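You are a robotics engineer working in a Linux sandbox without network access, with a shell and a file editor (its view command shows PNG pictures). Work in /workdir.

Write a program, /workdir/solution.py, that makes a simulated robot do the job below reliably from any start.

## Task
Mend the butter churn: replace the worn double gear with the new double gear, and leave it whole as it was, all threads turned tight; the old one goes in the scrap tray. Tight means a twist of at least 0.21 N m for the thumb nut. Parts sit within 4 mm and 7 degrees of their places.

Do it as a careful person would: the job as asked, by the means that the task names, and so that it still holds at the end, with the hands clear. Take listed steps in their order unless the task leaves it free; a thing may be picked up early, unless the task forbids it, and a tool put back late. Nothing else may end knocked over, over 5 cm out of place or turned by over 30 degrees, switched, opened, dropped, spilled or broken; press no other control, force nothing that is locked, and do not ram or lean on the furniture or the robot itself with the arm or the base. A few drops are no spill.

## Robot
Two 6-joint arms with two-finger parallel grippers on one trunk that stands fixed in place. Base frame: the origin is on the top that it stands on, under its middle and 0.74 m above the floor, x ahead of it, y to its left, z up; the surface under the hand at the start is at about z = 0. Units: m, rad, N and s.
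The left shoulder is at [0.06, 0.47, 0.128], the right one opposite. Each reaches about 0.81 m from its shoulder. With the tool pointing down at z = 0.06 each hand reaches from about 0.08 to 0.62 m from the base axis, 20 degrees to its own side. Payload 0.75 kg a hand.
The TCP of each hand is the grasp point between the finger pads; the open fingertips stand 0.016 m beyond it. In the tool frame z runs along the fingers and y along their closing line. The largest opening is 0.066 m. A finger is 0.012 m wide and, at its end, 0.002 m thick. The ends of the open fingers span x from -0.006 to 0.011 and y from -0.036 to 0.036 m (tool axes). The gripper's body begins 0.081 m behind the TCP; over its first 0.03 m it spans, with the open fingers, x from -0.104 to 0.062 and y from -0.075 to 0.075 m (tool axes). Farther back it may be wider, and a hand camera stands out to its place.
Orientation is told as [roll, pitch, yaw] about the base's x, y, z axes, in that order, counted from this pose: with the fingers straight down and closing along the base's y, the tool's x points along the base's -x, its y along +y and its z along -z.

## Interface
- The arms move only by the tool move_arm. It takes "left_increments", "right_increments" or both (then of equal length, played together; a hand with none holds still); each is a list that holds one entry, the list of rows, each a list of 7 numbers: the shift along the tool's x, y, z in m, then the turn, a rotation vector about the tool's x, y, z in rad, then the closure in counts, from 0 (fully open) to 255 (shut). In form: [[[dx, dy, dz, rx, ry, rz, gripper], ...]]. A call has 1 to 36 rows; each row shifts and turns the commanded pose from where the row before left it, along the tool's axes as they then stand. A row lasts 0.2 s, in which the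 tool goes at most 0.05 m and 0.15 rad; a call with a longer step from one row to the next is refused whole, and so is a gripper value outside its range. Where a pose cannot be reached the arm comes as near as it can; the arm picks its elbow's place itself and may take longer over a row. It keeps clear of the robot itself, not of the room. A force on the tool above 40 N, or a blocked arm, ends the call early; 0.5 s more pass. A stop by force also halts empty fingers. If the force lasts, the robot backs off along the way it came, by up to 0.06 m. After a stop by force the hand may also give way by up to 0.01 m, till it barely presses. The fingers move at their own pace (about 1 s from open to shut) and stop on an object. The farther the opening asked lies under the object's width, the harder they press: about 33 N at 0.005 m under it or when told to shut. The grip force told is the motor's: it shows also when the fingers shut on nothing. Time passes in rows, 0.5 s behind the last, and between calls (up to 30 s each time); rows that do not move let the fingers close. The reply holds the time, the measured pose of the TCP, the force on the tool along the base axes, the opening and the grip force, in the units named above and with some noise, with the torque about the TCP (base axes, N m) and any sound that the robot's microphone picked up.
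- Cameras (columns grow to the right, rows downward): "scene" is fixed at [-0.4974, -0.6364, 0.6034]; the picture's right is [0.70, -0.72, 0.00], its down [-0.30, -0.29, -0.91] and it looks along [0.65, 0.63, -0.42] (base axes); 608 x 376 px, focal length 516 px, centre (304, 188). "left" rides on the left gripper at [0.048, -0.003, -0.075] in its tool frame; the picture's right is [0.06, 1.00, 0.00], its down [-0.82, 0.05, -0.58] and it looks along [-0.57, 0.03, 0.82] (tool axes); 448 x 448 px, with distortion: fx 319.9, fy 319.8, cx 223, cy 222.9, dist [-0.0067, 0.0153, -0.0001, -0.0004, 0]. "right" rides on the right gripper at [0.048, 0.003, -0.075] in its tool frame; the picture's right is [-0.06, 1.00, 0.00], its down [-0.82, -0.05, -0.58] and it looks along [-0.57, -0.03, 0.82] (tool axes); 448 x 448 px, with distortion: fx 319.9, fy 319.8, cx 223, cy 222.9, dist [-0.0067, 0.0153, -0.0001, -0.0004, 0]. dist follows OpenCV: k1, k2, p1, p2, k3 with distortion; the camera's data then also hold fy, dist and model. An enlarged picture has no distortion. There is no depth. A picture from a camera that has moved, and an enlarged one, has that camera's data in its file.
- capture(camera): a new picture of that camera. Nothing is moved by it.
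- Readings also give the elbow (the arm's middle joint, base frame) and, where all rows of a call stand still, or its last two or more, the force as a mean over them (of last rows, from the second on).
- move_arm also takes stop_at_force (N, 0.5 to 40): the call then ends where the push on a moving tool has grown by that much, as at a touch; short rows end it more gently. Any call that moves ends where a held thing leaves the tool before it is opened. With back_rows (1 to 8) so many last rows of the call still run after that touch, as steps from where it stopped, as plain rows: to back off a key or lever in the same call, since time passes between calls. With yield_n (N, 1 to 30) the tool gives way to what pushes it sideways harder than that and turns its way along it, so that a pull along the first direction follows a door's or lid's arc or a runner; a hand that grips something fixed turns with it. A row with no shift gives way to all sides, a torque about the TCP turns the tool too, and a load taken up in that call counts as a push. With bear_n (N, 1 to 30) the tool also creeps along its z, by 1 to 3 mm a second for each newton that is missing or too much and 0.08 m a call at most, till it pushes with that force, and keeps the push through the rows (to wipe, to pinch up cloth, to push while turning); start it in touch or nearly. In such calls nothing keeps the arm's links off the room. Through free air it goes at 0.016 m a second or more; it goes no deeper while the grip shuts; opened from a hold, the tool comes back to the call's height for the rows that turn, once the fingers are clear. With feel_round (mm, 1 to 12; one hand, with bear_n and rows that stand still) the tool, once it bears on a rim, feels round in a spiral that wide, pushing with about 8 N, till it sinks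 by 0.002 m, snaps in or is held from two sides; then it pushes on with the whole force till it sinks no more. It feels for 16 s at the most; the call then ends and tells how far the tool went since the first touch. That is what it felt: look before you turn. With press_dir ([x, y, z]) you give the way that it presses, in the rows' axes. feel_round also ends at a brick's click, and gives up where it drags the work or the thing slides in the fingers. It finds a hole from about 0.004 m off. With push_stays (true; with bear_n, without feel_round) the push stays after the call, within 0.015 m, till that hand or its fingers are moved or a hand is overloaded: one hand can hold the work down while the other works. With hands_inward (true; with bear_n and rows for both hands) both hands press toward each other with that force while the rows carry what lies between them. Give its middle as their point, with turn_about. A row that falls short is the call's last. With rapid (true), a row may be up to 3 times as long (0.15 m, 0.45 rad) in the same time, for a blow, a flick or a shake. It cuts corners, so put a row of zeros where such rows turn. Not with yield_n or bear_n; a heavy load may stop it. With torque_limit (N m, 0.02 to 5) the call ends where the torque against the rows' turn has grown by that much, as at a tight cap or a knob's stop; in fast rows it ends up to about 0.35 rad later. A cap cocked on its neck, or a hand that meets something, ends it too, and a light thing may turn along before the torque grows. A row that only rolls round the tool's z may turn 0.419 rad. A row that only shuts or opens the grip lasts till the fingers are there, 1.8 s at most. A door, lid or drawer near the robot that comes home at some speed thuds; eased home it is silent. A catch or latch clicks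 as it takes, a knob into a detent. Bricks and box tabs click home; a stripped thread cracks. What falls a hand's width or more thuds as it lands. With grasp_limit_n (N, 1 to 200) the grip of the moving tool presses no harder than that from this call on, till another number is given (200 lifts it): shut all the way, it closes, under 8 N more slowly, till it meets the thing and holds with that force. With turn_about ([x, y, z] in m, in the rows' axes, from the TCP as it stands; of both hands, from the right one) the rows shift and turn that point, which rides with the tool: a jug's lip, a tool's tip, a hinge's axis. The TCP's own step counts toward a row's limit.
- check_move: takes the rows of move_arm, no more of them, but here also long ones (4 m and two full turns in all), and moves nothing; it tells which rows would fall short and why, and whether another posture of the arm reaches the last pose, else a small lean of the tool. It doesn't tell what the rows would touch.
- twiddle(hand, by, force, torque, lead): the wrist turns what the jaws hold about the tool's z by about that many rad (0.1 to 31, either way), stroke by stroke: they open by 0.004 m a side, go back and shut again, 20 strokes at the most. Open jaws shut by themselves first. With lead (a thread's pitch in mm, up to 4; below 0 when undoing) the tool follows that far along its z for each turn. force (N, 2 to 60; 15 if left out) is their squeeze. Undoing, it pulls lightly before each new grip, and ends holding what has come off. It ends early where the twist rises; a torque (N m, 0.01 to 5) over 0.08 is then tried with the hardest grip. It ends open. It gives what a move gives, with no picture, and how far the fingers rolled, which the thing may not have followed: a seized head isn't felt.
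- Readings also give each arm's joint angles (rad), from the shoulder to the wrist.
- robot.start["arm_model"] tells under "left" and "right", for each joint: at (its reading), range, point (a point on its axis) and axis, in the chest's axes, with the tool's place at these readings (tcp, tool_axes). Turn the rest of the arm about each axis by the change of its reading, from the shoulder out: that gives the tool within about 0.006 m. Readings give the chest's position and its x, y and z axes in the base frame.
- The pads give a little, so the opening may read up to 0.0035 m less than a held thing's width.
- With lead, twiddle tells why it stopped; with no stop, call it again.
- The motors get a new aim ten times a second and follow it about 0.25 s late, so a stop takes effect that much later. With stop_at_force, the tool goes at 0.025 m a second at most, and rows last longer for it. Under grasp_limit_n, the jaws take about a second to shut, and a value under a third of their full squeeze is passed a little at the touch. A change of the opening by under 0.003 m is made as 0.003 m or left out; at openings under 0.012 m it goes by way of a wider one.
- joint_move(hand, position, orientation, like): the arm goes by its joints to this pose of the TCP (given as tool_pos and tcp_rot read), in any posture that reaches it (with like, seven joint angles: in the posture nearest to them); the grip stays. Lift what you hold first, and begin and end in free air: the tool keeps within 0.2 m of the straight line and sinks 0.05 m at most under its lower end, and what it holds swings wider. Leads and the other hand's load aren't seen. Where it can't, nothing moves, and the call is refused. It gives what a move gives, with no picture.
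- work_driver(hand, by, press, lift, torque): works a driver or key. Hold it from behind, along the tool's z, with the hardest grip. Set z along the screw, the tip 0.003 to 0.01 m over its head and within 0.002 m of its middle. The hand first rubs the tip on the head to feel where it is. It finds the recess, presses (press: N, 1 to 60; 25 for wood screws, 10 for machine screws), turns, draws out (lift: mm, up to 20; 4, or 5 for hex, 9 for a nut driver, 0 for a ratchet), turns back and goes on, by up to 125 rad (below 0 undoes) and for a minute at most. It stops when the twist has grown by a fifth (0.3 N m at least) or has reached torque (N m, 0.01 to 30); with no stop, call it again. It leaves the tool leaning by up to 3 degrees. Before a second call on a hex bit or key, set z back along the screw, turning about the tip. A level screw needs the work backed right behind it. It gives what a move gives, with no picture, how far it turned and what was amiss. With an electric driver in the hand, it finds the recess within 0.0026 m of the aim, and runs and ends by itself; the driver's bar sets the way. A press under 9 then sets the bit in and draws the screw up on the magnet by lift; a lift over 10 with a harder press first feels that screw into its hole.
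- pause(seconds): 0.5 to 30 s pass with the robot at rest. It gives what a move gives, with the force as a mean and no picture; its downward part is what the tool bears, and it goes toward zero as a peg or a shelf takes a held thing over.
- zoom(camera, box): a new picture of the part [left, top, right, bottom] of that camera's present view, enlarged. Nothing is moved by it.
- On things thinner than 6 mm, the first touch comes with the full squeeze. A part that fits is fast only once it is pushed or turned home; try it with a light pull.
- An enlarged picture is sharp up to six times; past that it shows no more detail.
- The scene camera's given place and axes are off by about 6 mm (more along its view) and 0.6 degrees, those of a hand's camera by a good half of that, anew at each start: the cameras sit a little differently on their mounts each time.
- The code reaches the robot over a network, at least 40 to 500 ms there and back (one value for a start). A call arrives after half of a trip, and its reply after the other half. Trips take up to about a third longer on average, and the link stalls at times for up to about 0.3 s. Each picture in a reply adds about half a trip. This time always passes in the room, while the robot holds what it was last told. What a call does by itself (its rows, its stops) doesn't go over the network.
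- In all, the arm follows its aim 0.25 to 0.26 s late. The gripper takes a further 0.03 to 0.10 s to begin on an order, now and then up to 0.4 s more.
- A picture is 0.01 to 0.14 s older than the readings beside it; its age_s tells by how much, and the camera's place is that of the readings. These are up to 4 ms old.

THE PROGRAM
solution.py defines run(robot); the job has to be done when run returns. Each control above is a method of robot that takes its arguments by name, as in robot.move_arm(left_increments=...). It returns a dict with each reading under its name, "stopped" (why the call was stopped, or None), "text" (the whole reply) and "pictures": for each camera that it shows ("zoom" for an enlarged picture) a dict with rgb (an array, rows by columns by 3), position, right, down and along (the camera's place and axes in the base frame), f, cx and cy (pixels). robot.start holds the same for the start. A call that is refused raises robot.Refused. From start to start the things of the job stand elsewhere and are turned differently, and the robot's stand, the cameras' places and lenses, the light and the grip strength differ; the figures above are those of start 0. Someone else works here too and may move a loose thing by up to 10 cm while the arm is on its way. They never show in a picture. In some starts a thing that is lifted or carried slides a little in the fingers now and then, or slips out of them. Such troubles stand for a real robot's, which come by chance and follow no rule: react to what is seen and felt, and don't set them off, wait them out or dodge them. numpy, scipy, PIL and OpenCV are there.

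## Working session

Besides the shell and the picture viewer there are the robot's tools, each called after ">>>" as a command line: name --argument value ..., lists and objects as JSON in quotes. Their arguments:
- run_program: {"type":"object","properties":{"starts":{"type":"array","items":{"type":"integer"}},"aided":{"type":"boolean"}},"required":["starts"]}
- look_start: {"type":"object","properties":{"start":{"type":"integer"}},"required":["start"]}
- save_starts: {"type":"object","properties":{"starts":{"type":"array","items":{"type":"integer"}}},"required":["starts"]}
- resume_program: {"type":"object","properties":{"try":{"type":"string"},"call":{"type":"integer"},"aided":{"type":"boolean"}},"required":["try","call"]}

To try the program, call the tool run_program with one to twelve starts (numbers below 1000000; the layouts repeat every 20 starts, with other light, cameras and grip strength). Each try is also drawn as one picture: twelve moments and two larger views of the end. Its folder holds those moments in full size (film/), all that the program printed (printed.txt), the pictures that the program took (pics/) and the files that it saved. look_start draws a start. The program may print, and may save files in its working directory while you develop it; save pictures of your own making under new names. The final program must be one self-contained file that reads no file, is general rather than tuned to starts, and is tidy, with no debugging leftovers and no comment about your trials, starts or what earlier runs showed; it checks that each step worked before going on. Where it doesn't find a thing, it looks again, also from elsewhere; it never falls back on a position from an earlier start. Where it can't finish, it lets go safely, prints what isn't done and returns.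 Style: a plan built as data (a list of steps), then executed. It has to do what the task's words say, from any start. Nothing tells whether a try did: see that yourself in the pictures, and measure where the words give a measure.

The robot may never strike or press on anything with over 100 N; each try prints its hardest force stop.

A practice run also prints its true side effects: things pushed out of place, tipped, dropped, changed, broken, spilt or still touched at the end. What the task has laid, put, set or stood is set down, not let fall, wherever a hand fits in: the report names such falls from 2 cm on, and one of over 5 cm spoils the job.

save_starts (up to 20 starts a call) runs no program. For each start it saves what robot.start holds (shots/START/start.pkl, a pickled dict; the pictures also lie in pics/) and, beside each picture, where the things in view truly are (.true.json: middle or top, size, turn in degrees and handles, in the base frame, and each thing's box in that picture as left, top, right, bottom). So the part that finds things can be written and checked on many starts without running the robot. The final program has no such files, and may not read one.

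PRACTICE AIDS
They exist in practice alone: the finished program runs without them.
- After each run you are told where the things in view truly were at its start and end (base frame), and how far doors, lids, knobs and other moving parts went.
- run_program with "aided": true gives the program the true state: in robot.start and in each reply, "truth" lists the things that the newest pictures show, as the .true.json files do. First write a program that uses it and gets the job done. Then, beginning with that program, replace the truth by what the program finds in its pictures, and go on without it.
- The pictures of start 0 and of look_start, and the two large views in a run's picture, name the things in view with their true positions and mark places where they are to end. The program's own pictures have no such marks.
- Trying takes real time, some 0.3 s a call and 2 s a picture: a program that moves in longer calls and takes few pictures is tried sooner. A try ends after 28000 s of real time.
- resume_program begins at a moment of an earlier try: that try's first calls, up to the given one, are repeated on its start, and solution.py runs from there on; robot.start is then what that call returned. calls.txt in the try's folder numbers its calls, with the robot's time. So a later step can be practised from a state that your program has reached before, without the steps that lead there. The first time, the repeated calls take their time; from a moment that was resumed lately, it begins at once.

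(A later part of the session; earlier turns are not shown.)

```bash
cd /workdir && wc -l src/*.py dev/*.py && cat src/g_job.py
```

```text
   218 src/a_geometry.py
   117 src/b_things.py
   245 src/c_vision.py
   316 src/d_arms.py
    90 src/e_room.py
   215 src/f_senses.py
   358 src/g_job.py
    43 src/h_plan.py
     9 dev/bare.py
   106 dev/dev.py
    16 dev/e1.py
    31 dev/e10.py
    13 dev/e11.py
    21 dev/e2.py
    20 dev/e3.py
    26 dev/e4.py
    21 dev/e5.py
    26 dev/e6.py
    30 dev/e7.py
    88 dev/e8.py
    18 dev/e9.py
    17 dev/f1.py
    22 dev/f2.py
    17 dev/f3.py
    29 dev/kin.py
    13 dev/lay.py
    14 dev/lib.py
    55 dev/lib0.py
    99 dev/lib1.py
    11 dev/m1.py
    10 dev/m2.py
    15 dev/mont.py
    29 dev/o1.py
     1 dev/p0.py
     1 dev/p1.py
     2 dev/p2.py
    25 dev/p3.py
    13 dev/path.py
    20 dev/r1.py
     6 dev/r2.py
    19 dev/rechart.py
    58 dev/sf.py
    53 dev/shapefit.py
    52 dev/sim.py
     1 dev/st17.py
    28 dev/t1.py
    33 dev/t2.py
    28 dev/t3.py
    19 dev/t4.py
    17 dev/t5.py
    35 dev/t6.py
    33 dev/t7.py
    14 dev/t8.py
     6 dev/t9.py
    30 dev/v.py
   206 dev/vis.py
  3058 total

# ---------------------------------------------------------------- handling the parts

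TRIES = 4
TRAY_FLOOR = 4 * MM
PITCH, THREAD = 1.25 * MM, 7 * MM   # of the nuts, and how far they rise till they are off
TIGHT = .33                          # N m as read, which includes the wrist's friction
ROLL = 2.85                          # how far the wrist is rolled either way


class Job(Scene):
    """The steps of the job, and the handling that they are made of."""

    def __init__(self, robot):
        super().__init__(robot)
        self.reserved = {}

    # -- choosing how

    def merit(self, envelope, tool, lift):
        """How well a hand gets at a pose and rises from it: its clearance, less a little for stretch and roll."""
        hand = envelope.hand
        q = hand.posture(tool)
        if q is None or abs(q[5]) > 2.7 or hand.posture(raised(tool, lift)) is None:
            return -np.inf
        return envelope.of_arm(q) - .03 * length(tool[:2, 3] - hand.shoulder[:2]) - .001 * abs(q[5])

    def judge(self, hand, part, places):
        """A function that gives the merit of a grip on the part, were it at one of these places."""
        at_churn = places[0][2, 3] > .1
        envelope = self.envelope(hand, [part, *(self.group(self.churn) if at_churn else ())], part.opening)
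        lift = max(part.free + 5 * MM, self.hover(part))
        return lambda grip: max(((self.merit(envelope, T @ grip, lift), T) for T in places), key=lambda pair: pair[0])

    def choose_grip(self, part, goals=(), hands=()):
        """The hand and grip that suit the part's place best and, if any does, one of the goals too."""
        options = []
        for hand in hands or self.hands:
            here, there = self.judge(hand, part, [part.T]), self.judge(hand, part, goals or [part.T])
            for grip in part.grips:
                merit = here(grip)[0]
                if merit > -np.inf:
                    options.append((merit + max(there(grip)[0], -1), hand, grip))
        if not options:
            raise Failed(f'the {part.name} is out of reach')
        return max(options, key=lambda option: option[0])[1:]

    def choose_goal(self, hand, part, goals):
        merit, goal = self.judge(hand, part, goals)(inv(part.place))
        return goal if merit > -np.inf else None

    def free_place(self, hand, part, grip, takers=()):
        """A pose on the bare table at which this hand can leave the part and the takers can get at it."""
        kept = [(other.shape, T) for other, T in self.reserved.items() if other is not part]
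        free, cells = self.room.free(self.items(but=[part]) + kept), self.room.cells
        envelope = Envelope(hand, self.room.obstacles(self.items(but=[part]) + kept), part.opening,
                            [(part.shape, inv(grip))])
        spans = np.array([length(cells - taker.shoulder * [1, 1, 0]) for taker in {hand, *takers}])
        cost = spans.max(0) + .5 * length(cells - self.churn.T[:3, 3])
        turns = np.array([0, 1, -1, 2, -2, 3, -3, 4, -4, 5, -5, 6]) * 30 * DEG
        for margin in (22 * MM, 12 * MM):
            usable = (free > margin + 10 * MM) & (spans.min(0) > .18) & (spans.max(0) < .56)
            for spot, turn in product(cells[usable][np.argsort(cost[usable])], turns):
                tool = spin((bearing(spot - hand.shoulder) + turn) * UP) @ FINGERS_DOWN
                goal = levelled(pose(spot, tool @ grip[:3, :3].T))
                if (self.room.at(free, apply(goal, part.shape.dots)).min() > margin
                        and envelope.of_tool(goal @ grip) > .7 * margin
                        and self.merit(envelope, goal @ grip, .08) > -np.inf
                        and all(envelope.of_arm(q) > .7 * margin for q in hand.ascent(hand.posture(goal @ grip), HIGH))
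                        and all(self.gets_at(taker, part, goal) for taker in takers)):
                    return goal
        return None

    def make_room(self, hand, part, grip, takers=()):
        """A free place for the part; where there is none, the other hand first clears parts over to its side."""
        other = self.other(hand)
        for spare in [*self.things.values()][::-1]:
            goal = self.free_place(hand, part, grip, takers)
            if goal is not None:
                return goal
            if (isinstance(spare, Part) and spare.on is None and spare is not part
                    and self.gets_at(hand, spare, spare.T) and self.gets_at(other, spare, spare.T)):
                self.park(self.take(spare, hands=[other]), spare)
        raise Failed(f'there is no room on the table for the {part.name}')

    def gets_at(self, hand, part, place):
        judge = self.judge(hand, part, [place])
        return any(judge(grip)[0] > -.005 for grip in part.grips)

    @staticmethod
    def hover(part):
        """How far the hand rises from its grip to be clear of the part."""
        return part.shape.top - part.tips + 15 * MM

    # -- looking

    def glance(self, hand, thing):
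        """Looks at a thing, first at what it is on, and tells whether it is where it should be."""
        view = hand.look()
        return all(self.see(view, other) for other in ([thing.on] if isinstance(thing.on, Thing) else []) + [thing])

    def glance_with(self, hand, part, thing):
        """Looks at the part in the hand and, if one is given, at the thing that it is to be put on."""
        self.feel(hand, part)
        view = hand.look()
        self.see(view, part)
        there = thing is None or self.see(view, thing)
        if there and thing is self.churn and part.follows:
            self.see(view, self.things[part.follows])
        return there

    def feel(self, hand, part):
        if hand.opening < part.width - 6 * MM:
            part.put(levelled(part.T), None)
            raise Failed(f'the {part.name} slipped out of the fingers')

    # -- taking

    def reach_for(self, part, goals=(), hands=()):
        """Puts the open fingers of a hand round the part, and returns that hand."""
        for _ in range(TRIES):
            hand, grip = self.choose_grip(part, goals, hands)
            hand.set_opening(part.opening)
            self.travel(hand, hand.posture(raised(part.T @ grip, self.hover(part))))
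            if not self.glance(hand, part):
                self.find(part.on or part)
                continue
            above = raised(part.T @ grip, self.hover(part) - 8 * MM)
            hand.go(above, step=.01)
            if hand.go(part.T @ grip, step=.005, stop_at_force=10):
                hand.settle(part.T @ grip, 1 * MM)
                return hand
            hand.go(above, step=.01)
        raise Failed(f'the fingers do not get round the {part.name}')

    def close_on(self, hand, part):
        hand.grip(0, grasp_limit_n=200)
        if abs(hand.opening - part.width) > 2.5 * MM:
            hand.grip(part.opening)
            hand.go(raised(hand.T, self.hover(part)), step=.01)
            raise Failed(f'the {part.name} was missed')
        part.put(part.T, hand)
        part.place[1, 3] = 0

    def take(self, part, goals=(), hands=()):
        """Lifts a part off the table or the churn, and returns the hand that has it."""
        if part.on in self.hands:
            return part.on
        lift = part.free if part.on is self.churn else 15 * MM
        hand = self.reach_for(part, goals, hands)
        self.close_on(hand, part)
        if not hand.go(raised(hand.T, lift), step=.005, stop_at_force=15):
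            raise Failed(f'the {part.name} does not come away')
        self.feel(hand, part)
        return hand

    def fetch(self, part, goals):
        """Gets a part into a hand that reaches one of the goals, by way of the table if need be."""
        for _ in range(2):
            hand = self.take(part, goals)
            if self.choose_goal(hand, part, goals) is not None:
                return hand
            self.park(hand, part, takers=[self.other(hand)])
        raise Failed(f'no hand can bring the {part.name} to its place')

    # -- putting down

    def bring(self, hand, part, goal):
        self.travel(hand, hand.posture(goal @ inv(part.place)))
        self.feel(hand, part)

    def touch_down(self, hand, part, goal):
        """Lowers the part till it stands, and tells whether that was at the height of the goal."""
        hand.go(raised(goal, 9 * MM) @ inv(part.place), step=.008)
        touched = not hand.go(raised(goal, -9 * MM) @ inv(part.place), step=.002, stop_at_force=4, touching=True)
        if touched and abs(part.T[2, 3] - goal[2, 3]) < 5 * MM:
            return True
        hand.go(raised(goal, .04) @ inv(part.place), step=.01)
        return False

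    def let_go(self, hand, part, on):
        """Opens the fingers, rises clear of the part and checks that it has stayed."""
        part.put(part.T, on)
        hand.grip(part.opening)
        hand.go(raised(hand.T, self.hover(part)), step=.01)
        if not self.glance(hand, part):
            raise Failed(f'the {part.name} is not where it was put')

    def park(self, hand, part, takers=()):
        goal = self.make_room(hand, part, inv(part.place), takers)
        self.bring(hand, part, raised(goal, .04))
        self.glance_with(hand, part, None)
        if not self.touch_down(hand, part, goal):
            self.room.bare &= length(self.room.cells - goal[:3, 3]) > .03
            raise Failed(f'the {part.name} found no level place on the table')
        self.reserved.pop(part, None)
        self.let_go(hand, part, None)

    # -- fitting

    def seat_of(self, part, short=0.):
        """The pose in which a part belongs, turned to mesh with the one that it follows."""
        lead = self.things.get(part.follows)
        yaw = part.ratio * wrapped(yaw_of(lead.place), lead.period) if lead else 0
        return self.churn.T @ raised(part.seat, short) @ yawed(yaw)

    def insert(self, part, short=0.):
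        """Slides a part down onto its pin, shaft or studs, to within short of its seat, and keeps hold of it."""
        turns = np.arange(0, 2 * np.pi, part.period) if 0 < part.period < np.pi else [0]
        hand = self.fetch(part, [self.seat_of(part) @ yawed(turn) for turn in turns])
        goal = self.choose_goal(hand, part, [self.seat_of(part) @ yawed(turn) for turn in turns])
        turn = inv(self.seat_of(part)) @ goal

        def tool(height):
            return self.seat_of(part, height) @ turn @ inv(part.place)

        def missing():
            return (inv(self.seat_of(part, short)) @ part.T)[2, 3]

        self.bring(hand, part, self.seat_of(part, part.free + 5 * MM) @ turn)
        if not self.glance_with(hand, part, self.churn):
            self.find(self.churn)
            raise Failed('the churn was not in its place')
        hand.go(tool(part.free), step=.005)
        for _ in range(TRIES):
            hand.go(tool(part.snug + 3.5 * MM), step=.005, stop_at_force=10)
            self.glance_with(hand, part, self.churn)
            hand.settle(tool(part.snug + 3 * MM), .5 * MM)
            hand.go(tool(part.snug + 1.5 * MM), step=.003)
            for wiggle in range(4):
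                hand.go(tool(short - 6 * MM), step=.003, stop_at_force=5, touching=True)
                self.feel(hand, part)
                if missing() < 2.5 * MM:
                    return hand
                if wiggle < 3:
                    hand.wiggle((1.5 + wiggle) * MM, part.play)
            hand.go(raised(hand.T, part.free - short - missing()), step=.005)
        raise Failed(f'the {part.name} does not go on')

    def check_seated(self, part):
        off = inv(part.seat) @ part.place
        if part.on is not self.churn or length(off[:3, 3]) > 2.5 * MM or tilt_of(off) > 5 * DEG:
            raise Failed(f'the {part.name} is not in its seat')

    # -- threads

    def roll_range(self, hand):
        """How far the wrist can roll either way without coming near the trunk."""
        envelope = self.envelope(hand, self.group(self.churn))
        least = min(10 * MM, envelope.of_tool(hand.T) - 2 * MM)
        ends = []
        for way in (-1, 1):
            roll = hand.q[5]
            while way * roll < ROLL and envelope.of_tool(hand.forward(np.r_[hand.q[:5], roll + way * .15])) > least:
                roll = np.clip(roll + way * .15, -ROLL, ROLL)
            ends.append(roll)
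        return ends

    def regrip(self, hand, nut, roll, squeeze):
        """Opens, rolls the wrist to that angle, looks at the nut and takes it again."""
        hand.grip(nut.opening)
        hand.send(hand.roll(roll - hand.q[5]))
        self.glance(hand, nut)
        grip = nut.T @ nut.grips[0]
        hand.settle(nut.T @ yawed(yaw_of(hand.T @ inv(grip))) @ nut.grips[0], .8 * MM)
        hand.grip(0, grasp_limit_n=squeeze)

    def turn(self, hand, nut, roll, **how):
        """Turns the nut by rolling the wrist to that angle; returns the turn and whether nothing stopped it."""
        start, height = hand.q[5], nut.place[2, 3] - nut.seat[2, 3]

        def rise(angle):
            return np.clip(height - angle * PITCH / (2 * np.pi), 0, THREAD) - height

        done = hand.send(hand.roll(roll - start, rise(roll - start)), **how)
        nut.place = raised(nut.place, rise(hand.q[5] - start))
        return hand.q[5] - start, done

    def tighten(self, hand):
        """Twists on in small steps, and tells whether the twist got to what is needed."""
        start = hand.q[5]
        while hand.q[5] < min(ROLL, start + 1):
            if not hand.send(hand.roll(.006)) or abs(hand.reading('moment')[2]) > TIGHT:
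                break
        return abs(hand.reading('moment')[2]) > TIGHT

    # -- the steps

    def reserve_room(self, name):
        part = self.things[name]
        hand, grip = self.choose_grip(part)
        self.reserved[part] = self.make_room(hand, part, grip)

    def lay_aside(self, name):
        part = self.things[name]
        if part.on is None:
            return self.find(part)
        self.park(self.take(part), part)

    def unscrew(self, name):
        nut = self.things[name]
        if nut.on is self.churn:
            hand = self.reach_for(nut)
            low, high = self.roll_range(hand)
            left = (THREAD / PITCH + .6) * 2 * np.pi
            for _ in range(40):
                self.regrip(hand, nut, high, 200)
                left += self.turn(hand, nut, low)[0]
                if left < 0:
                    break
            self.close_on(hand, nut)
            if not hand.go(raised(hand.T, nut.free - THREAD), step=.005, stop_at_force=10):
                self.let_go(hand, nut, self.churn)
                raise Failed(f'the {name} does not come off')
        self.lay_aside(name)

    def scrap(self, name):
        part = self.things[name]

        def goals():
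            return [levelled(self.tray.T, self.tray.T[2, 3] + TRAY_FLOOR) @ yawed(k * np.pi / 4) for k in range(8)]

        hand = self.fetch(part, goals())
        self.bring(hand, part, raised(self.choose_goal(hand, part, goals()), .09))
        if not self.glance_with(hand, part, self.tray):
            self.find(self.tray)
            raise Failed('the scrap tray was not in its place')
        if not self.touch_down(hand, part, self.choose_goal(hand, part, goals())):
            raise Failed(f'the {name} does not come to rest in the tray')
        self.let_go(hand, part, self.tray)

    def fit(self, name):
        part = self.things[name]
        hand = self.insert(part)
        self.let_go(hand, part, self.churn)
        self.check_seated(part)

    def screw_on(self, name):
        nut = self.things[name]
        if nut.on is self.churn:
            hand = self.reach_for(nut)
        else:
            hand = self.insert(nut, short=THREAD)
            nut.put(nut.T, self.churn)
        low, high = self.roll_range(hand)
        left = (THREAD / PITCH + 4) * 2 * np.pi
        while left > 0:
            self.regrip(hand, nut, low, 12)
            turned, ran_free = self.turn(hand, nut, high, torque_limit=.1)
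            left -= max(turned, 1)
            if not ran_free:
                self.regrip(hand, nut, (low + high) / 2, 200)
                if self.tighten(hand):
                    break
        self.let_go(hand, nut, self.churn)
        self.check_seated(nut)
        if left <= 0:
            raise Failed(f'the {name} does not get tight')
```

```bash
cd /workdir && cat src/h_plan.py src/b_things.py src/a_geometry.py
```

```text
# ---------------------------------------------------------------- the plan

PLAN = [
    ('look_round',),
    ('reserve_room', 'bridge'),
    ('lay_aside', 'cap'),
    ('lay_aside', 'crank'),
    ('lay_aside', 'collar'),
    ('unscrew', 'first nut'),
    ('unscrew', 'second nut'),
    ('lay_aside', 'bridge'),
    ('lay_aside', 'crank gear'),
    ('scrap', 'worn gear'),
    ('fit', 'new gear'),
    ('fit', 'crank gear'),
    ('fit', 'bridge'),
    ('screw_on', 'second nut'),
    ('screw_on', 'first nut'),
    ('fit', 'collar'),
    ('fit', 'crank'),
    ('fit', 'cap'),
    ('rest',),
]


def carry_out(job, action, *names):
    """Does one step, beginning it anew where something goes wrong. Tells whether it is done."""
    for _ in range(3):
        try:
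            getattr(job, action)(*names)
            return True
        except (Failed, job.hands[0].robot.Refused) as trouble:
            print(f'{action}: {trouble}')
    return False


def run(robot):
    job = Job(robot)
    for k, step in enumerate(PLAN):
        if not carry_out(job, *step):
            print('Not done:', '; '.join(' '.join(step) for step in PLAN[k:]))
            return
# ---------------------------------------------------------------- the things of the job

def finger(side):
    """One finger in the tool's frame, with the gripper shut."""
    levels = [(16, -2.45, 7.65, -.1, 1.5), (-7.5, -10.6, 12.35, 2.36, 11.7), (-44.5, -24.9, 18.4, 6.4, 30.5)]
    rings = [[(x, side * y, z) for x in (x0, x1) for y in (y0, y1)] for z, x0, x1, y0, y1 in levels]
    solids = [Solid(rings[0] + rings[1]), Solid(rings[1] + rings[2]),
              block(-30, 24, side * 6.6, side * 45, -66, -41, drawn=False)]
    return Shape(solids, keep=lambda P: (np.abs(P[:, 2] + 7.5) > .01) & (P[:, 2] > -38), outline_only=True)


FINGERS = {side: finger(side) for side in (-1, 1)}
FINGER_TIP = 16 * MM      # beyond the tool's centre point
FINGER_MIDDLE = 2.5 * MM  # beside the axis that the tool rolls about
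PADS = np.array([FINGER_MIDDLE, 0, FINGER_TIP - 5 * MM])
GRIPPER = Shape([block(-104, 62, -75, 75, -130, -81), block(30, 70, -25, 25, -100, -62)])
TRUNK = Shape([disc(50, 0, 45), Solid([(x + 20 * np.cos(a), 20 * np.sin(a), z) for x, z in ((0, 45), (-180, 650))
                                       for a in np.arange(8) * np.pi / 4])])
ARM_BASE = Shape([disc(125, 0, 30), disc(70, 30, 150)])

POST, PIN = 72, -32.5     # the posts stand on the churn's x axis, the double gear's pin on its y axis


def peg(r, z0, z1, chamfer, x=0, y=0):
    return turned([(r, z0), (r, z1 - chamfer), (r - chamfer, z1)], x, y, sides=24)


def double_gear(tint):
    return Shape([*toothed(20, [(17.6, 1.43), (20, 1.17), (21.73, .55)], 0, 9, 9 * DEG), disc(7.6, 9, 11.6),
                  *toothed(10, [(7.65, 1.42), (10, 1.17), (11.73, .53)], 11.6, 21.7)], tint, rims=[(4.4, 21.7)])


FRAME = Shape([block(-96, 96, -67, 67, 0, 22), disc(50, 22, 134, drawn=False),
               *(solid for x in (-POST, POST) for solid in (disc(7.2, 22, 134.5, x), peg(4, 142, 191.2, 1, x)))])
PLATE = Shape([disc(55.95, 134.5, 142), block(-POST, POST, -12.95, 12.95, 134.5, 142),
               *(disc(12.9, 134.5, 142, x) for x in (-POST, POST)), peg(3, 142, 162, .8, y=PIN)], 'red')
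SMALL_GEAR = Shape([*toothed(12, [(9.57, 1.4), (12, 1.17), (13.7, .53)], 0, 9.1),
                    disc(7.5, 9.1, 12, drawn=False), peg(3, 12, 20, .8)], 'brass')
CRANK_GEAR = Shape([*toothed(22, [(19.58, 1.44), (22, 1.19), (23.72, .54)], 0, 9, 8.18 * DEG), peg(9, 9, 32.5, 1),
                    block(-4.9, 4.9, -4.9, 4.9, 32.5, 48.2), peg(3, 48.2, 57, .8)])
BRIDGE = Shape([disc(17.9, 28.3, 36), block(-POST, POST, -12.85, 12.85, 28.3, 36),
                *(solid for x in (-POST, POST) for solid in (disc(12.75, 28.3, 36, x), disc(10.15, 0, 28.3, x)))],
               'red', rims=[(10.3, 36), (5.2, 36, -POST), (5.2, 36, POST)])
NUT = Shape([disc(9, 0, 5), disc(14.77, 5, 15)], 'brass', rims=[(5.25, 15)])
COLLAR = Shape([disc(15, 0, 8.9)], 'brass', rims=[(10.33, 8.9)])
CRANK = Shape([block(-11.35, 11.35, -11.35, 11.35, 0, 16), block(-5.7, 5.7, -20, 47.8, 5.5, 9.8),
               turned([(10.6, 0), (12.6, 2), (12.6, 14), (10.6, 16)], y=-28),
               turned([(6, 9.8), (9.05, 15), (9.05, 37), (6, 42.2)], y=40)])
CAP = Shape([turned([(11, 0), (11, 13), (9.05, 15)])])
TRAY = Shape([Solid([(x + r * np.cos(a), y + r * np.sin(a), z) for x in (-45, 45) for y in (-35, 35)
                     for r, z in ((8, 0), (10, 22)) for a in np.arange(16) * np.pi / 8])], 'blue')



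@dataclass(eq=False)
class Thing:
    """Something whose shape is known. It looks the same after a turn by its period, or after any turn if that is 0.

    It is on another thing, in a hand or, where on is None, on the table; place is its pose there, if known.
    """
    name: str
    shape: Shape
    period: float = 360 * DEG
    on: object = None
    place: np.ndarray = None

    @property
    def T(self):
        return self.place if self.on is None else self.on.T @ self.place

    @property
    def item(self):
        return self.shape, self.T

    def put(self, T, on):
        self.on, self.place = on, T if on is None else inv(on.T) @ T


class Part(Thing):
    """A part that is handled; its figures are given in mm and degrees.

    seat: where its foot belongs in the churn.  tips: how high over its foot the fingertips take it.
    width: the opening that is read then.  free, snug: how high over its seat it is clear of the churn,
    and from where on it fits closely.  yaws: the ways to take it.  play: how far it is turned to and fro
    where it sticks.  follows, ratio: the thing whose turn it has to match, and by how much.
    """

    def __init__(self, name, shape, period, seat, tips, width, free, snug, yaws, play=0, follows=None, ratio=0):
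        super().__init__(name, shape, period * DEG)
        self.seat, self.tips, self.width = pose(np.array(seat) * MM), tips * MM, width * MM
        self.free, self.snug, self.play, self.follows, self.ratio = free * MM, snug * MM, play * DEG, follows, ratio
        beside = FINGER_MIDDLE * (.4 if shape is NUT else 1)
        self.grips = [yawed(yaw * DEG) @ pose((self.tips + FINGER_TIP) * UP, FINGERS_DOWN) @ pose([-beside, 0, 0])
                      for yaw in yaws]
        self.opening = self.width + 14 * MM


def things_of_the_job():
    """All things by name, with the churn whole and nothing found yet."""
    any_way, by_teeth = range(0, 360, 30), range(0, 360, 36)
    gear = (36, (0, PIN, 142), 14, 22.2, 27, 20, by_teeth, 10, 'small gear', -12 / 20)
    churn = Thing('churn', FRAME)
    fitted = [
        Thing('plate', PLATE, place=pose()),
        Thing('small gear', SMALL_GEAR, 30 * DEG, place=pose(142 * MM * UP)),
        Part('worn gear', double_gear('brass'), *gear),
        Part('crank gear', CRANK_GEAR, 180, (0, 0, 154), 18, 16.9, 17, 10, any_way, 9, 'new gear', -10 / 22),
        Part('bridge', BRIDGE, 180, (0, 0, 142), 26, 35.3, 56, 49.5, (0, 180), 1),
        Part('first nut', NUT, 0, (-POST, 0, 178), 6.5, 28.6, 20, 13.5, any_way),
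        Part('second nut', NUT, 0, (POST, 0, 178), 6.5, 28.6, 20, 13.5, any_way),
        Part('collar', COLLAR, 0, (0, 0, 178), 2.5, 28.9, 39, 9, any_way),
        Part('crank', CRANK, 360, (0, 0, 187), 3, 22.4, 30, 15.5, (90, 270), 5, 'crank gear', 1),
        Part('cap', CAP, 0, (0, 0, 203), 4, 21.1, 15, 8, (60, 90, 120, 240, 270, 300))]
    for thing in fitted:
        thing.on, thing.place = churn, getattr(thing, 'seat', thing.place)
    loose = [Part('new gear', double_gear(None), *gear), Thing('scrap tray', TRAY, 180 * DEG)]
    return {thing.name: thing for thing in (churn, *fitted, *loose)}
from copy import copy
from dataclasses import dataclass
from functools import cached_property
from itertools import chain, product

import cv2
import numpy as np
from scipy import ndimage
from scipy.spatial import ConvexHull, cKDTree
from scipy.spatial.transform import Rotation

MM = 1e-3
DEG = np.pi / 180
UP = np.array([0., 0., 1.])
FINGERS_DOWN = np.diag([-1., 1., -1.])


class Failed(Exception):
    """A step did not work and cannot be put right where it went wrong."""


# ---------------------------------------------------------------- poses (4 x 4 matrices)

def pose(p=(0, 0, 0), R=None):
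    T = np.eye(4)
    T[:3, 3] = p
    if R is not None:
        T[:3, :3] = R
    return T


def spin(v):
    return cv2.Rodrigues(np.array(v, float))[0]


def rotvec(R):
    return Rotation.from_matrix(R).as_rotvec()


def yawed(angle):
    return pose(R=spin(angle * UP))


def raised(T, height):
    return pose(height * UP) @ T


def inv(T):
    return pose(-T[:3, :3].T @ T[:3, 3], T[:3, :3].T)


def apply(T, P):
    return np.asarray(P) @ T[:3, :3].T + T[:3, 3]


def yaw_of(T):
    return np.arctan2(T[1, 0] - T[0, 1], T[0, 0] + T[1, 1])


def bearing(v):
    return np.arctan2(v[1], v[0])


def tilt_of(T):
    return np.arccos(np.clip(T[2, 2], -1, 1))


def levelled(T, z=0.):
    return pose([T[0, 3], T[1, 3], z]) @ yawed(yaw_of(T))


def righted(T, pivot):
    """The pose without its tilt, turned about a point of its own."""
    return pose(apply(T, pivot)) @ yawed(yaw_of(T)) @ pose(-pivot)


def wrapped(angle, period=2 * np.pi):
    return (angle + period / 2) % period - period / 2


def gap(A, B, point=(0, 0, 0)):
    """The shift of a point and the turn that lead from pose B to pose A."""
    return np.r_[apply(A, point) - apply(B, point), rotvec(A[:3, :3] @ B[:3, :3].T)]


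def nudged(T, d, pivot):
    return pose(pivot + d[:3], spin(d[3:])) @ pose(-pivot) @ T


def length(v):
    return np.linalg.norm(v, axis=-1)


def unit(v):
    return v / (length(v)[..., None] + 1e-12)


# ---------------------------------------------------------------- shapes (given in mm)

class Solid:
    """A convex body. One that is not drawn only hides what lies behind it."""

    def __init__(self, corners, drawn=True):
        self.corners = np.asarray(corners, float) * MM
        hull = ConvexHull(self.corners)
        self.planes = np.unique(hull.equations.round(7), axis=0)
        self.middle = (self.corners.max(0) + self.corners.min(0)) / 2
        self.radius = length(self.corners - self.middle).max()
        normals = hull.equations[:, :3]
        self.edges = [(*self.corners[np.delete(hull.simplices[i], k)], normals[i], normals[j])
                      for i, near in enumerate(hull.neighbors) for k, j in enumerate(near)
                      if drawn and j > i and normals[i] @ normals[j] < 0.9999]

    def holds(self, P):
        return (P @ self.planes[:, :3].T + self.planes[:, 3]).max(1) < 0

    def blocks(self, eye, rays):
        """Which of the sight lines from eye to eye + rays run through the solid."""
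        rate = rays @ self.planes[:, :3].T
        rate[np.abs(rate) < 1e-12] = 1e-12
        t = -(self.planes[:, :3] @ eye + self.planes[:, 3]) / rate
        return np.where(rate > 0, t, 1).min(1, initial=1) > np.where(rate < 0, t, 0).max(1, initial=0)


def turned(rings, x=0, y=0, sides=32, drawn=True):
    a = np.arange(sides) * 2 * np.pi / sides
    return Solid(np.vstack([np.c_[x + r * np.cos(a), y + r * np.sin(a), np.full(sides, z)] for r, z in rings]), drawn)


def disc(r, z0, z1, x=0, y=0, **how):
    return turned([(r, z0), (r, z1)], x, y, **how)


def prism(outline, z0, z1, drawn=True):
    return Solid([(x, y, z) for x, y in outline for z in (z0, z1)], drawn)


def block(x0, x1, y0, y1, z0, z1, drawn=True):
    return prism([(x0, y0), (x1, y0), (x1, y1), (x0, y1)], z0, z1, drawn)


def toothed(count, flank, z0, z1, phase=0.):
    """A gear wheel; flank lists (radius, half width) of a tooth from its root to its tip."""
    tooth = np.array([(r, side * half) for r, half in [(flank[0][0] - 1, flank[0][1]), *flank] for side in (-1, 1)])
    teeth = [prism(tooth @ spin((phase + 2 * np.pi * k / count) * UP)[:2, :2].T, z0, z1) for k in range(count)]
    return [disc(flank[0][0], z0, z1), *teeth]


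class Shape:
    """A union of solids, with sample points along the edges that a camera may see of it.

    Rims (radius, z, x, y) are circles on faces that look up, such as the mouths of holes.
    The skin is a set of points just inside the borders of those faces, where its tint shows,
    and the dots are a thin choice of edge points for telling distances.
    """

    def __init__(self, solids, tint=None, rims=(), keep=None, outline_only=False):
        self.solids, self.tint = solids, tint
        self.middles = np.array([s.middle for s in solids])
        self.radii = np.array([s.radius for s in solids])
        self.corners = np.vstack([s.corners for s in solids])
        self.middle = (self.corners.max(0) + self.corners.min(0)) / 2
        self.top = self.corners[:, 2].max()
        rows = np.vstack([self._exposed_edges(), *(self._rim(*rim) for rim in rims)])
        if keep:
            rows = rows[keep(rows[:, :3] / MM)]
        self.points, self.tangents, self.normals, self.other_normals = np.split(rows[:, :12], 4, axis=1)
        self.lengths = rows[:, 12]
        self.sharp = ((self.normals * self.other_normals).sum(1) < 0.8) & (not outline_only)
        outward = unit((self.normals + self.other_normals) * [1, 1, 0])
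        on_top = (np.maximum(self.normals, self.other_normals)[:, 2] > .95) & outward.any(1)
        self.skin = (self.points - 1.5 * MM * outward + .2 * MM * UP)[on_top][::8]
        dots = np.vstack([self.corners, self.points])
        self.dots = dots[np.unique((dots / (7 * MM)).round(), axis=0, return_index=True)[1]]

    def _exposed_edges(self):
        rows = []
        for k, solid in enumerate(self.solids):
            for a, b, n1, n2 in solid.edges:
                n = max(1, round(length(b - a) / (0.5 * MM)))
                points = a + (b - a) * ((np.arange(n) + .5) / n)[:, None]
                rows.append(np.c_[points, np.tile(np.r_[unit(b - a), n1, n2, length(b - a) / n, k], (n, 1))])
        rows = np.vstack(rows)

        def in_another(P):
            inside = np.zeros(len(P), bool)
            for k, solid in enumerate(self.solids):
                near = (length(P - solid.middle) < solid.radius) & (rows[:, 13] != k)
                inside[near] |= solid.holds(P[near])
            return inside

        P, e = rows[:, :3], 0.1 * MM
        covered, flush = True, False
        for n, m in ((rows[:, 6:9], rows[:, 9:12]), (rows[:, 9:12], rows[:, 6:9])):
            inward = unit(n * (n * m).sum(1)[:, None] - m)
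            covered &= in_another(P + e * (inward + n))
            flush |= in_another(P - e * (inward + n)) & ~in_another(P - e * (inward - n))
        return rows[~(covered | flush), :13]

    @staticmethod
    def _rim(r, z, x=0, y=0):
        a = np.linspace(0, 2 * np.pi, int(12 * r) + 6, endpoint=False)
        c, s, o = np.cos(a), np.sin(a), np.zeros(len(a))
        return np.c_[(x + r * c) * MM, (y + r * s) * MM, o + z * MM, -s, c, o, o, o, o + 1, o, o, o, o + r * MM * a[1]]

    def hides(self, eye, P):
        rays = P - eye
        far = length(rays)
        offsets = self.middles - eye
        along = np.clip(unit(rays) @ offsets.T, 0, far[:, None])
        near = (offsets ** 2).sum(1) - 2 * along * (unit(rays) @ offsets.T) + along ** 2 < self.radii ** 2
        hidden = np.zeros(len(P), bool)
        for k in np.flatnonzero(near.any(0)):
            test = near[:, k] & ~hidden
            hidden[test] = self.solids[k].blocks(eye, rays[test])
        return hidden
```

```bash
cd /workdir && cat src/d_arms.py
```

```text
# ---------------------------------------------------------------- arms

FRICTION = np.array([2.2, 6.5, 6.5, 3, 3, 2.5]) * 1e-3   # how far each joint trails its command, rad
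MAX_OPENING = 66 * MM
LEAN_BACK = -.62   # the shoulder's limit, which keeps the elbow out of the unseen space behind it


class Chain:
    """The kinematics of one arm, from the model that the robot gives."""

    def __init__(self, start, side):
        model = start['arm_model'][side]
        chest = pose(start['chest position'], np.array(start['chest axes']).T)
        self.joints = [k for k, axis in enumerate(model['axis']) if np.any(axis)]
        self.rest = np.array(model['at'])[self.joints]
        self.low, self.high = np.array(model['range'])[self.joints].T
        self.points = apply(chest, np.array(model['point'])[self.joints])
        self.axes = unit(np.array(model['axis'])[self.joints] @ chest[:3, :3].T)
        self.tool = chest @ pose(model['tcp'], Rotation.from_matrix(np.array(model['tool_axes']).T).as_matrix())
        self.span = length(np.diff(self.points[[1, 2, 4]], axis=0)).sum()   # from shoulder to wrist

    def links(self, q):
        """The pose of the tool, and a point and the axis of each joint."""
        T, points, axes = np.eye(4), [], []
        for point, axis, angle in zip(self.points, self.axes, q - self.rest):
            points.append(apply(T, point))
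            axes.append(T[:3, :3] @ axis)
            R = spin(axis * angle)
            T = T @ pose(point - R @ point, R)
        return T @ self.tool, np.array(points), np.array(axes)

    def forward(self, q):
        return self.links(q)[0]

    def solve(self, goal, q):
        """The joint angles near q that reach goal, or None."""
        q = np.array(q, float)
        for _ in range(20):
            T, points, axes = self.links(q)
            miss = gap(goal, T)
            if np.abs(miss).max() < 2e-5:
                return q
            J = np.c_[np.cross(axes, T[:3, 3] - points), axes].T
            step = np.linalg.solve(J.T @ J + 1e-5 * np.eye(6), J.T @ miss)
            q += step * min(1, .5 / np.abs(step).max())
        return None


def fingers_at(opening):
    return [(shape, pose([0, side * opening / 2, 0])) for side, shape in FINGERS.items()]


class Hand:
    """One arm with its gripper and camera.

    q are the joint angles as the motors tell them, aim is where they are commanded to, and sag is the part
    of the difference that friction doesn't explain. bias holds what the pictures show to be wrong with the
    readings: six joint offsets, then a shift and a turn of fingers and camera, which ride together.
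    """

    def __init__(self, robot, side):
        self.robot, self.side = robot, side
        self.chain = Chain(robot.start, side)
        self.shoulder = self.chain.points[1]
        self.bias = np.zeros(12)
        self.q = self.chain.rest
        self.note(robot.start)
        self.aim, self.sag = self.q.copy(), np.zeros(6)
        self.closure = 0
        self.mount = inv(self.T) @ View(robot.start['pictures'][side]).T
        self.balance = np.ones(3, np.float32)

    # -- where it is

    def note(self, reply):
        self.reply = reply
        R = Rotation.from_euler('xyz', self.reading('tcp_rot')).as_matrix() @ FINGERS_DOWN
        told = self.reading('joint angles')[self.chain.joints]
        q = self.chain.solve(pose(self.reading('tool_pos'), R), told)
        self.q = told if q is None else q
        self.opening = float(self.reading('gripper_width'))

    def reading(self, name):
        return np.array(self.reply[f'{self.side}_{name}'])

    @property
    def seating(self):
        return pose(self.bias[6:9], spin(self.bias[9:]))

    def forward(self, q):
        return self.chain.forward(q + self.bias[:6]) @ self.seating

    @property
    def T(self):
        return self.forward(self.q)

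    def look(self):
        """A new picture, which knows the state of the hand that it was taken with."""
        view = View(self.robot.capture(camera=self.side)['pictures'][self.side])
        view.hand, view.q, view.opening = self, self.q, self.opening
        return self.place(view)

    def place(self, view):
        """Brings a picture up to date with what has been learnt about the hand."""
        T = self.forward(view.q)
        view.T, view.balance = T @ self.mount, self.balance
        view.fingers = [(shape, T @ place) for shape, place in fingers_at(view.opening)]
        return view

    def find_balance(self, views):
        """Learns the camera's colour cast from the table, the largest plain patch in its pictures."""
        colours = [view.rgb[max(view.patches, key=np.sum)] for view in views if view.patches]
        if colours:
            colour = np.median(np.vstack(colours), 0)
            self.balance = (colour.mean() / colour).astype(np.float32)

    def find_mount(self, view):
        """Learns where the camera sits from the outlines of the fingers in a picture. Tells whether it did."""
        fingers, T = fingers_at(view.opening), self.forward(view.q)
        fits = [match(view, fingers, T, (), (5 * MM, .45 * DEG), (6, 4, 2, 1, .7), FINGER_TIP * UP, T @ pose(d))
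                for d in np.mgrid[-1:2, -1:2:2, -1:2:2].reshape(3, -1).T * [5 * MM, 3 * MM, 3 * MM]]
        best = max(fits, key=lambda fit: fit.score)
        if best.score > .75:
            self.mount = inv(best.T) @ view.T
        return best.score > .75

    # -- where it can go

    def solve(self, goal, q):
        q = self.chain.solve(goal @ inv(self.seating), q + self.bias[:6])
        return None if q is None else q - self.bias[:6]

    def posture(self, goal, margin=0.06):
        """The joint readings that put the tool at goal, elbow up, or None where it is out of reach."""
        chain = self.chain
        there, here = goal[:2, 3] - self.shoulder[:2], chain.tool[:2, 3] - self.shoulder[:2]
        q = chain.rest.copy()
        q[0] += wrapped(bearing(there) - bearing(here)) * np.sign(chain.axes[0, 2])
        q[5] += rotvec(goal[:3, :3] @ chain.forward(q)[:3, :3].T)[2] * np.sign(chain.axes[5, 2])
        q = self.solve(goal, q)
        if q is None:
            return None
        q = wrapped(q)
        return q if q[1] > LEAN_BACK and np.all((q > chain.low + margin) & (q < chain.high - margin)) else None

    def line(self, goal, q=None):
        """Postures along the straight line from q, or from the present posture, to goal."""
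        q = self.q if q is None else q
        T = self.forward(q)
        d = gap(goal, T)
        n = 1 + int(max(length(d[:3]) / 0.02, length(d[3:]) / 0.3))
        path = []
        for k in range(1, n + 1):
            q = self.solve(nudged(T, d * k / n, T[:3, 3]), q)
            if q is None:
                raise Failed(f'the {self.side} hand does not reach')
            path.append(q)
        return path

    def ascent(self, q, height):
        """Postures from q straight up to that height, drawn in toward the shoulder where the arm is too short."""
        T, path = self.forward(q), []
        wrist = self.chain.links(q + self.bias[:6])[1][4] - self.shoulder
        out = wrist * [1, 1, 0]
        for rise in np.arange(height - T[2, 3], 0, -.025)[::-1]:
            reach = np.sqrt(max(.975 * self.chain.span, length(wrist)) ** 2 - (wrist[2] + rise) ** 2)
            q = self.solve(pose(rise * UP - unit(out) * max(0, length(out) - reach)) @ T, q)
            if q is None or np.any((q < self.chain.low) | (q > self.chain.high)):
                break
            path.append(q)
        return path

    def route(self, q, height):
        """The postures that lead up to that height, those that lead across, and those down to posture q."""
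        up, down = [self.q, *self.ascent(self.q, height)], [q, *self.ascent(q, height)]
        count = 2 + int((np.abs(down[-1] - up[-1]) / [.07, .07, .07, .2, .2, .24]).max())
        return up[1:-1], list(np.linspace(up[-1], down[-1], count)), down[-2::-1]

    def vantages(self, point, distance, turn=0., lean=0.):
        """Postures in which the camera looks at a point, first as asked and then ever more otherwise.

        The hand is turned by turn, and the camera drawn back toward the shoulder by lean.
        """
        ways = product(np.arange(-.12, .5, .03), np.array([0, 40, -40, 80, -80]) * DEG)
        for back, extra in sorted(ways, key=lambda way: abs(way[0] - lean) + .15 * abs(way[1])):
            R = spin((bearing(point - self.shoulder) + turn + extra) * UP) @ FINGERS_DOWN
            sight = unit(R @ self.mount[:3, :3] @ [0, -.25, 1])
            eye = point - distance * sight + back * unit((self.shoulder - point) * [1, 1, 0])
            axis = np.cross(sight, unit(point - eye))
            aimed = spin(unit(axis) * np.arcsin(length(axis))) @ R
            q = self.posture(pose(eye - aimed @ self.mount[:3, 3], aimed))
            if q is not None:
                yield q

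    # -- moving

    def send(self, rows, **how):
        """Plays rows and tells whether all of them ran."""
        for k in range(0, len(rows), 36):
            self.note(self.robot.move_arm(**{f'{self.side}_increments': [rows[k:k + 36]]}, **how))
            if self.reply['stopped'] or any(words in self.reply['text'] for words in ('out of reach', 'short by')):
                self.forget_aim()
                return False
        return True

    def forget_aim(self):
        self.aim, self.sag = self.q.copy(), np.zeros(6)

    def follow(self, path, step=0.035, touching=False, **how):
        """Goes through postures, leading each joint by its friction. Tells whether the move ran to its end."""
        rows, start, q = [], self.q, self.q
        lead = self.aim - self.q - self.sag
        command = self.chain.forward(self.aim)
        for goal in path:
            d = gap(self.chain.forward(goal), self.chain.forward(q))
            n = 1 + int(max(length(d[:3]) / step, length(d[3:]) / .125, np.abs(goal - q)[[0, 5]].max() / .2))
            for between in np.linspace(q, goal, n + 1)[1:]:
                lead = np.clip(lead + 6 * (goal - q) / n, -FRICTION, FRICTION)
                following = self.chain.forward(between + self.sag + lead)
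                rows += self.rows(inv(command) @ following)
                command = following
            q = goal
        self.aim = q + self.sag + lead
        done = self.send(rows + [self.still()], **how)
        if done and not touching:
            trail = self.aim - self.q
            slid = (np.abs(lead) >= FRICTION) & (np.abs(self.q - start) > 2e-3)
            self.sag = np.where(slid, trail - lead, np.clip(self.sag, trail - FRICTION, trail + FRICTION))
        return done

    def rows(self, move):
        turn = rotvec(move[:3, :3])
        n = 1 + int(max(length(move[:3, 3]) / .049, length(turn) / .148))
        return [[*map(float, move[:3, 3] @ spin(turn * k / n) / n), *map(float, turn / n), self.closure]
                for k in range(n)]

    def still(self):
        return [0, 0, 0, 0, 0, 0, self.closure]

    def go(self, goal, **how):
        return self.follow(self.line(goal), **how)

    def settle(self, goal, tolerance):
        """Edges toward goal till the tool is within tolerance of it sideways."""
        for _ in range(4):
            miss = gap(goal, self.T)
            if length(miss[:3] * [1, 1, .4]) < tolerance:
                return
            self.go(goal, step=.005)

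    def set_opening(self, opening):
        self.closure = int(np.clip(round(255 * (1 - opening / MAX_OPENING)), 0, 255))

    def grip(self, opening, **how):
        self.set_opening(opening)
        self.send([self.still()], **how)

    def wiggle(self, radius, angle):
        """Circles and turns to and fro under a light push, as one does with a part that sticks."""
        phases = np.linspace(0, 4 * np.pi, 25)
        size = np.minimum(1, np.minimum(phases, phases[::-1]) / 2)
        poses = [pose(s * radius * np.array([np.cos(a), np.sin(a), 0]), spin(s * angle * np.sin(a / 2) * UP))
                 for a, s in zip(phases, size)]
        self.send([row for A, B in zip(poses, poses[1:]) for row in self.rows(inv(A) @ B)], bear_n=3)
        self.forget_aim()

    def roll(self, angle, rise=0., rate=.41):
        """Rows that turn the tool about its own axis, clockwise from above where the angle is positive."""
        n = 1 + int(abs(angle) / rate)
        self.aim[5] += angle * np.sign(self.chain.axes[5] @ self.chain.tool[:3, 2])
        self.aim = self.chain.solve(self.chain.forward(self.aim) @ pose(-rise * UP), self.aim)
        return [[0, 0, -rise / n, 0, 0, angle / n, self.closure]] * n


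class Calibration:
    """Works out the bias of both hands from sightings of one thing that stands level on the table."""

    SPREAD = np.tile(np.r_[np.array([2.5, 1.5, 1.5, 3.5, 3.5, 2]) * DEG, [.5 * MM] * 3, [.25 * DEG] * 3], 2)
    NOISE = np.diag(np.r_[[.4 * MM] * 3, [.2 * DEG] * 3] ** 2)

    def __init__(self, hands, pivot):
        self.hands, self.pivot = hands, pivot
        self.sightings = []

    def add(self, view, found):
        """Takes in a sighting and returns the pose that it now gives."""
        spread = np.linalg.inv(found.weight + np.eye(6)) + self.NOISE
        seen = inv(view.hand.forward(view.q)) @ found.T
        self.sightings.append((view.hand, view.q, seen, np.linalg.inv(spread)))
        trust = np.ones(len(self.sightings))
        for _ in range(5):
            level = levelled(view.hand.forward(view.q) @ seen)
            rows = [(*self.linearised(*sighting[:3], level), sighting[3]) for sighting in self.sightings]
            bias = np.concatenate([hand.bias for hand in self.hands])
            H = np.diag(np.r_[self.SPREAD ** -2, 1, 1, 1]) + sum(t * A.T @ W @ A for t, (A, _, W) in zip(trust, rows))
            g = np.r_[bias / self.SPREAD ** 2, 0, 0, 0] + sum(t * A.T @ W @ miss for t, (A, miss, W) in zip(trust, rows))
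            change = -np.linalg.solve(H, g)
            trust = np.array([1 / (1 + (miss + A @ change) @ W @ (miss + A @ change) / 12) for A, miss, W in rows])
            for hand, part in zip(self.hands, np.split(change[:24], 2)):
                hand.bias = hand.bias + part
        self.trust = trust
        return view.hand.forward(view.q) @ seen

    def linearised(self, hand, q, seen, level):
        """How far a sighting is off the level pose, and how that changes with the biases and with that pose."""
        tool, points, axes = hand.chain.links(q + hand.bias[:6])
        T = hand.forward(q) @ seen
        centre, frame = apply(T, self.pivot), tool[:3, :3].T
        A = np.zeros((6, 27))
        first = 12 * self.hands.index(hand)
        A[:, first:first + 12] = np.vstack([np.c_[np.cross(axes, centre - points), axes], np.c_[frame, 0 * frame],
                                            np.c_[np.cross(frame, centre - tool[:3, 3]), frame]]).T
        A[[0, 1, 5], [24, 25, 26]] = -1
        return A, gap(T, level, self.pivot)
```

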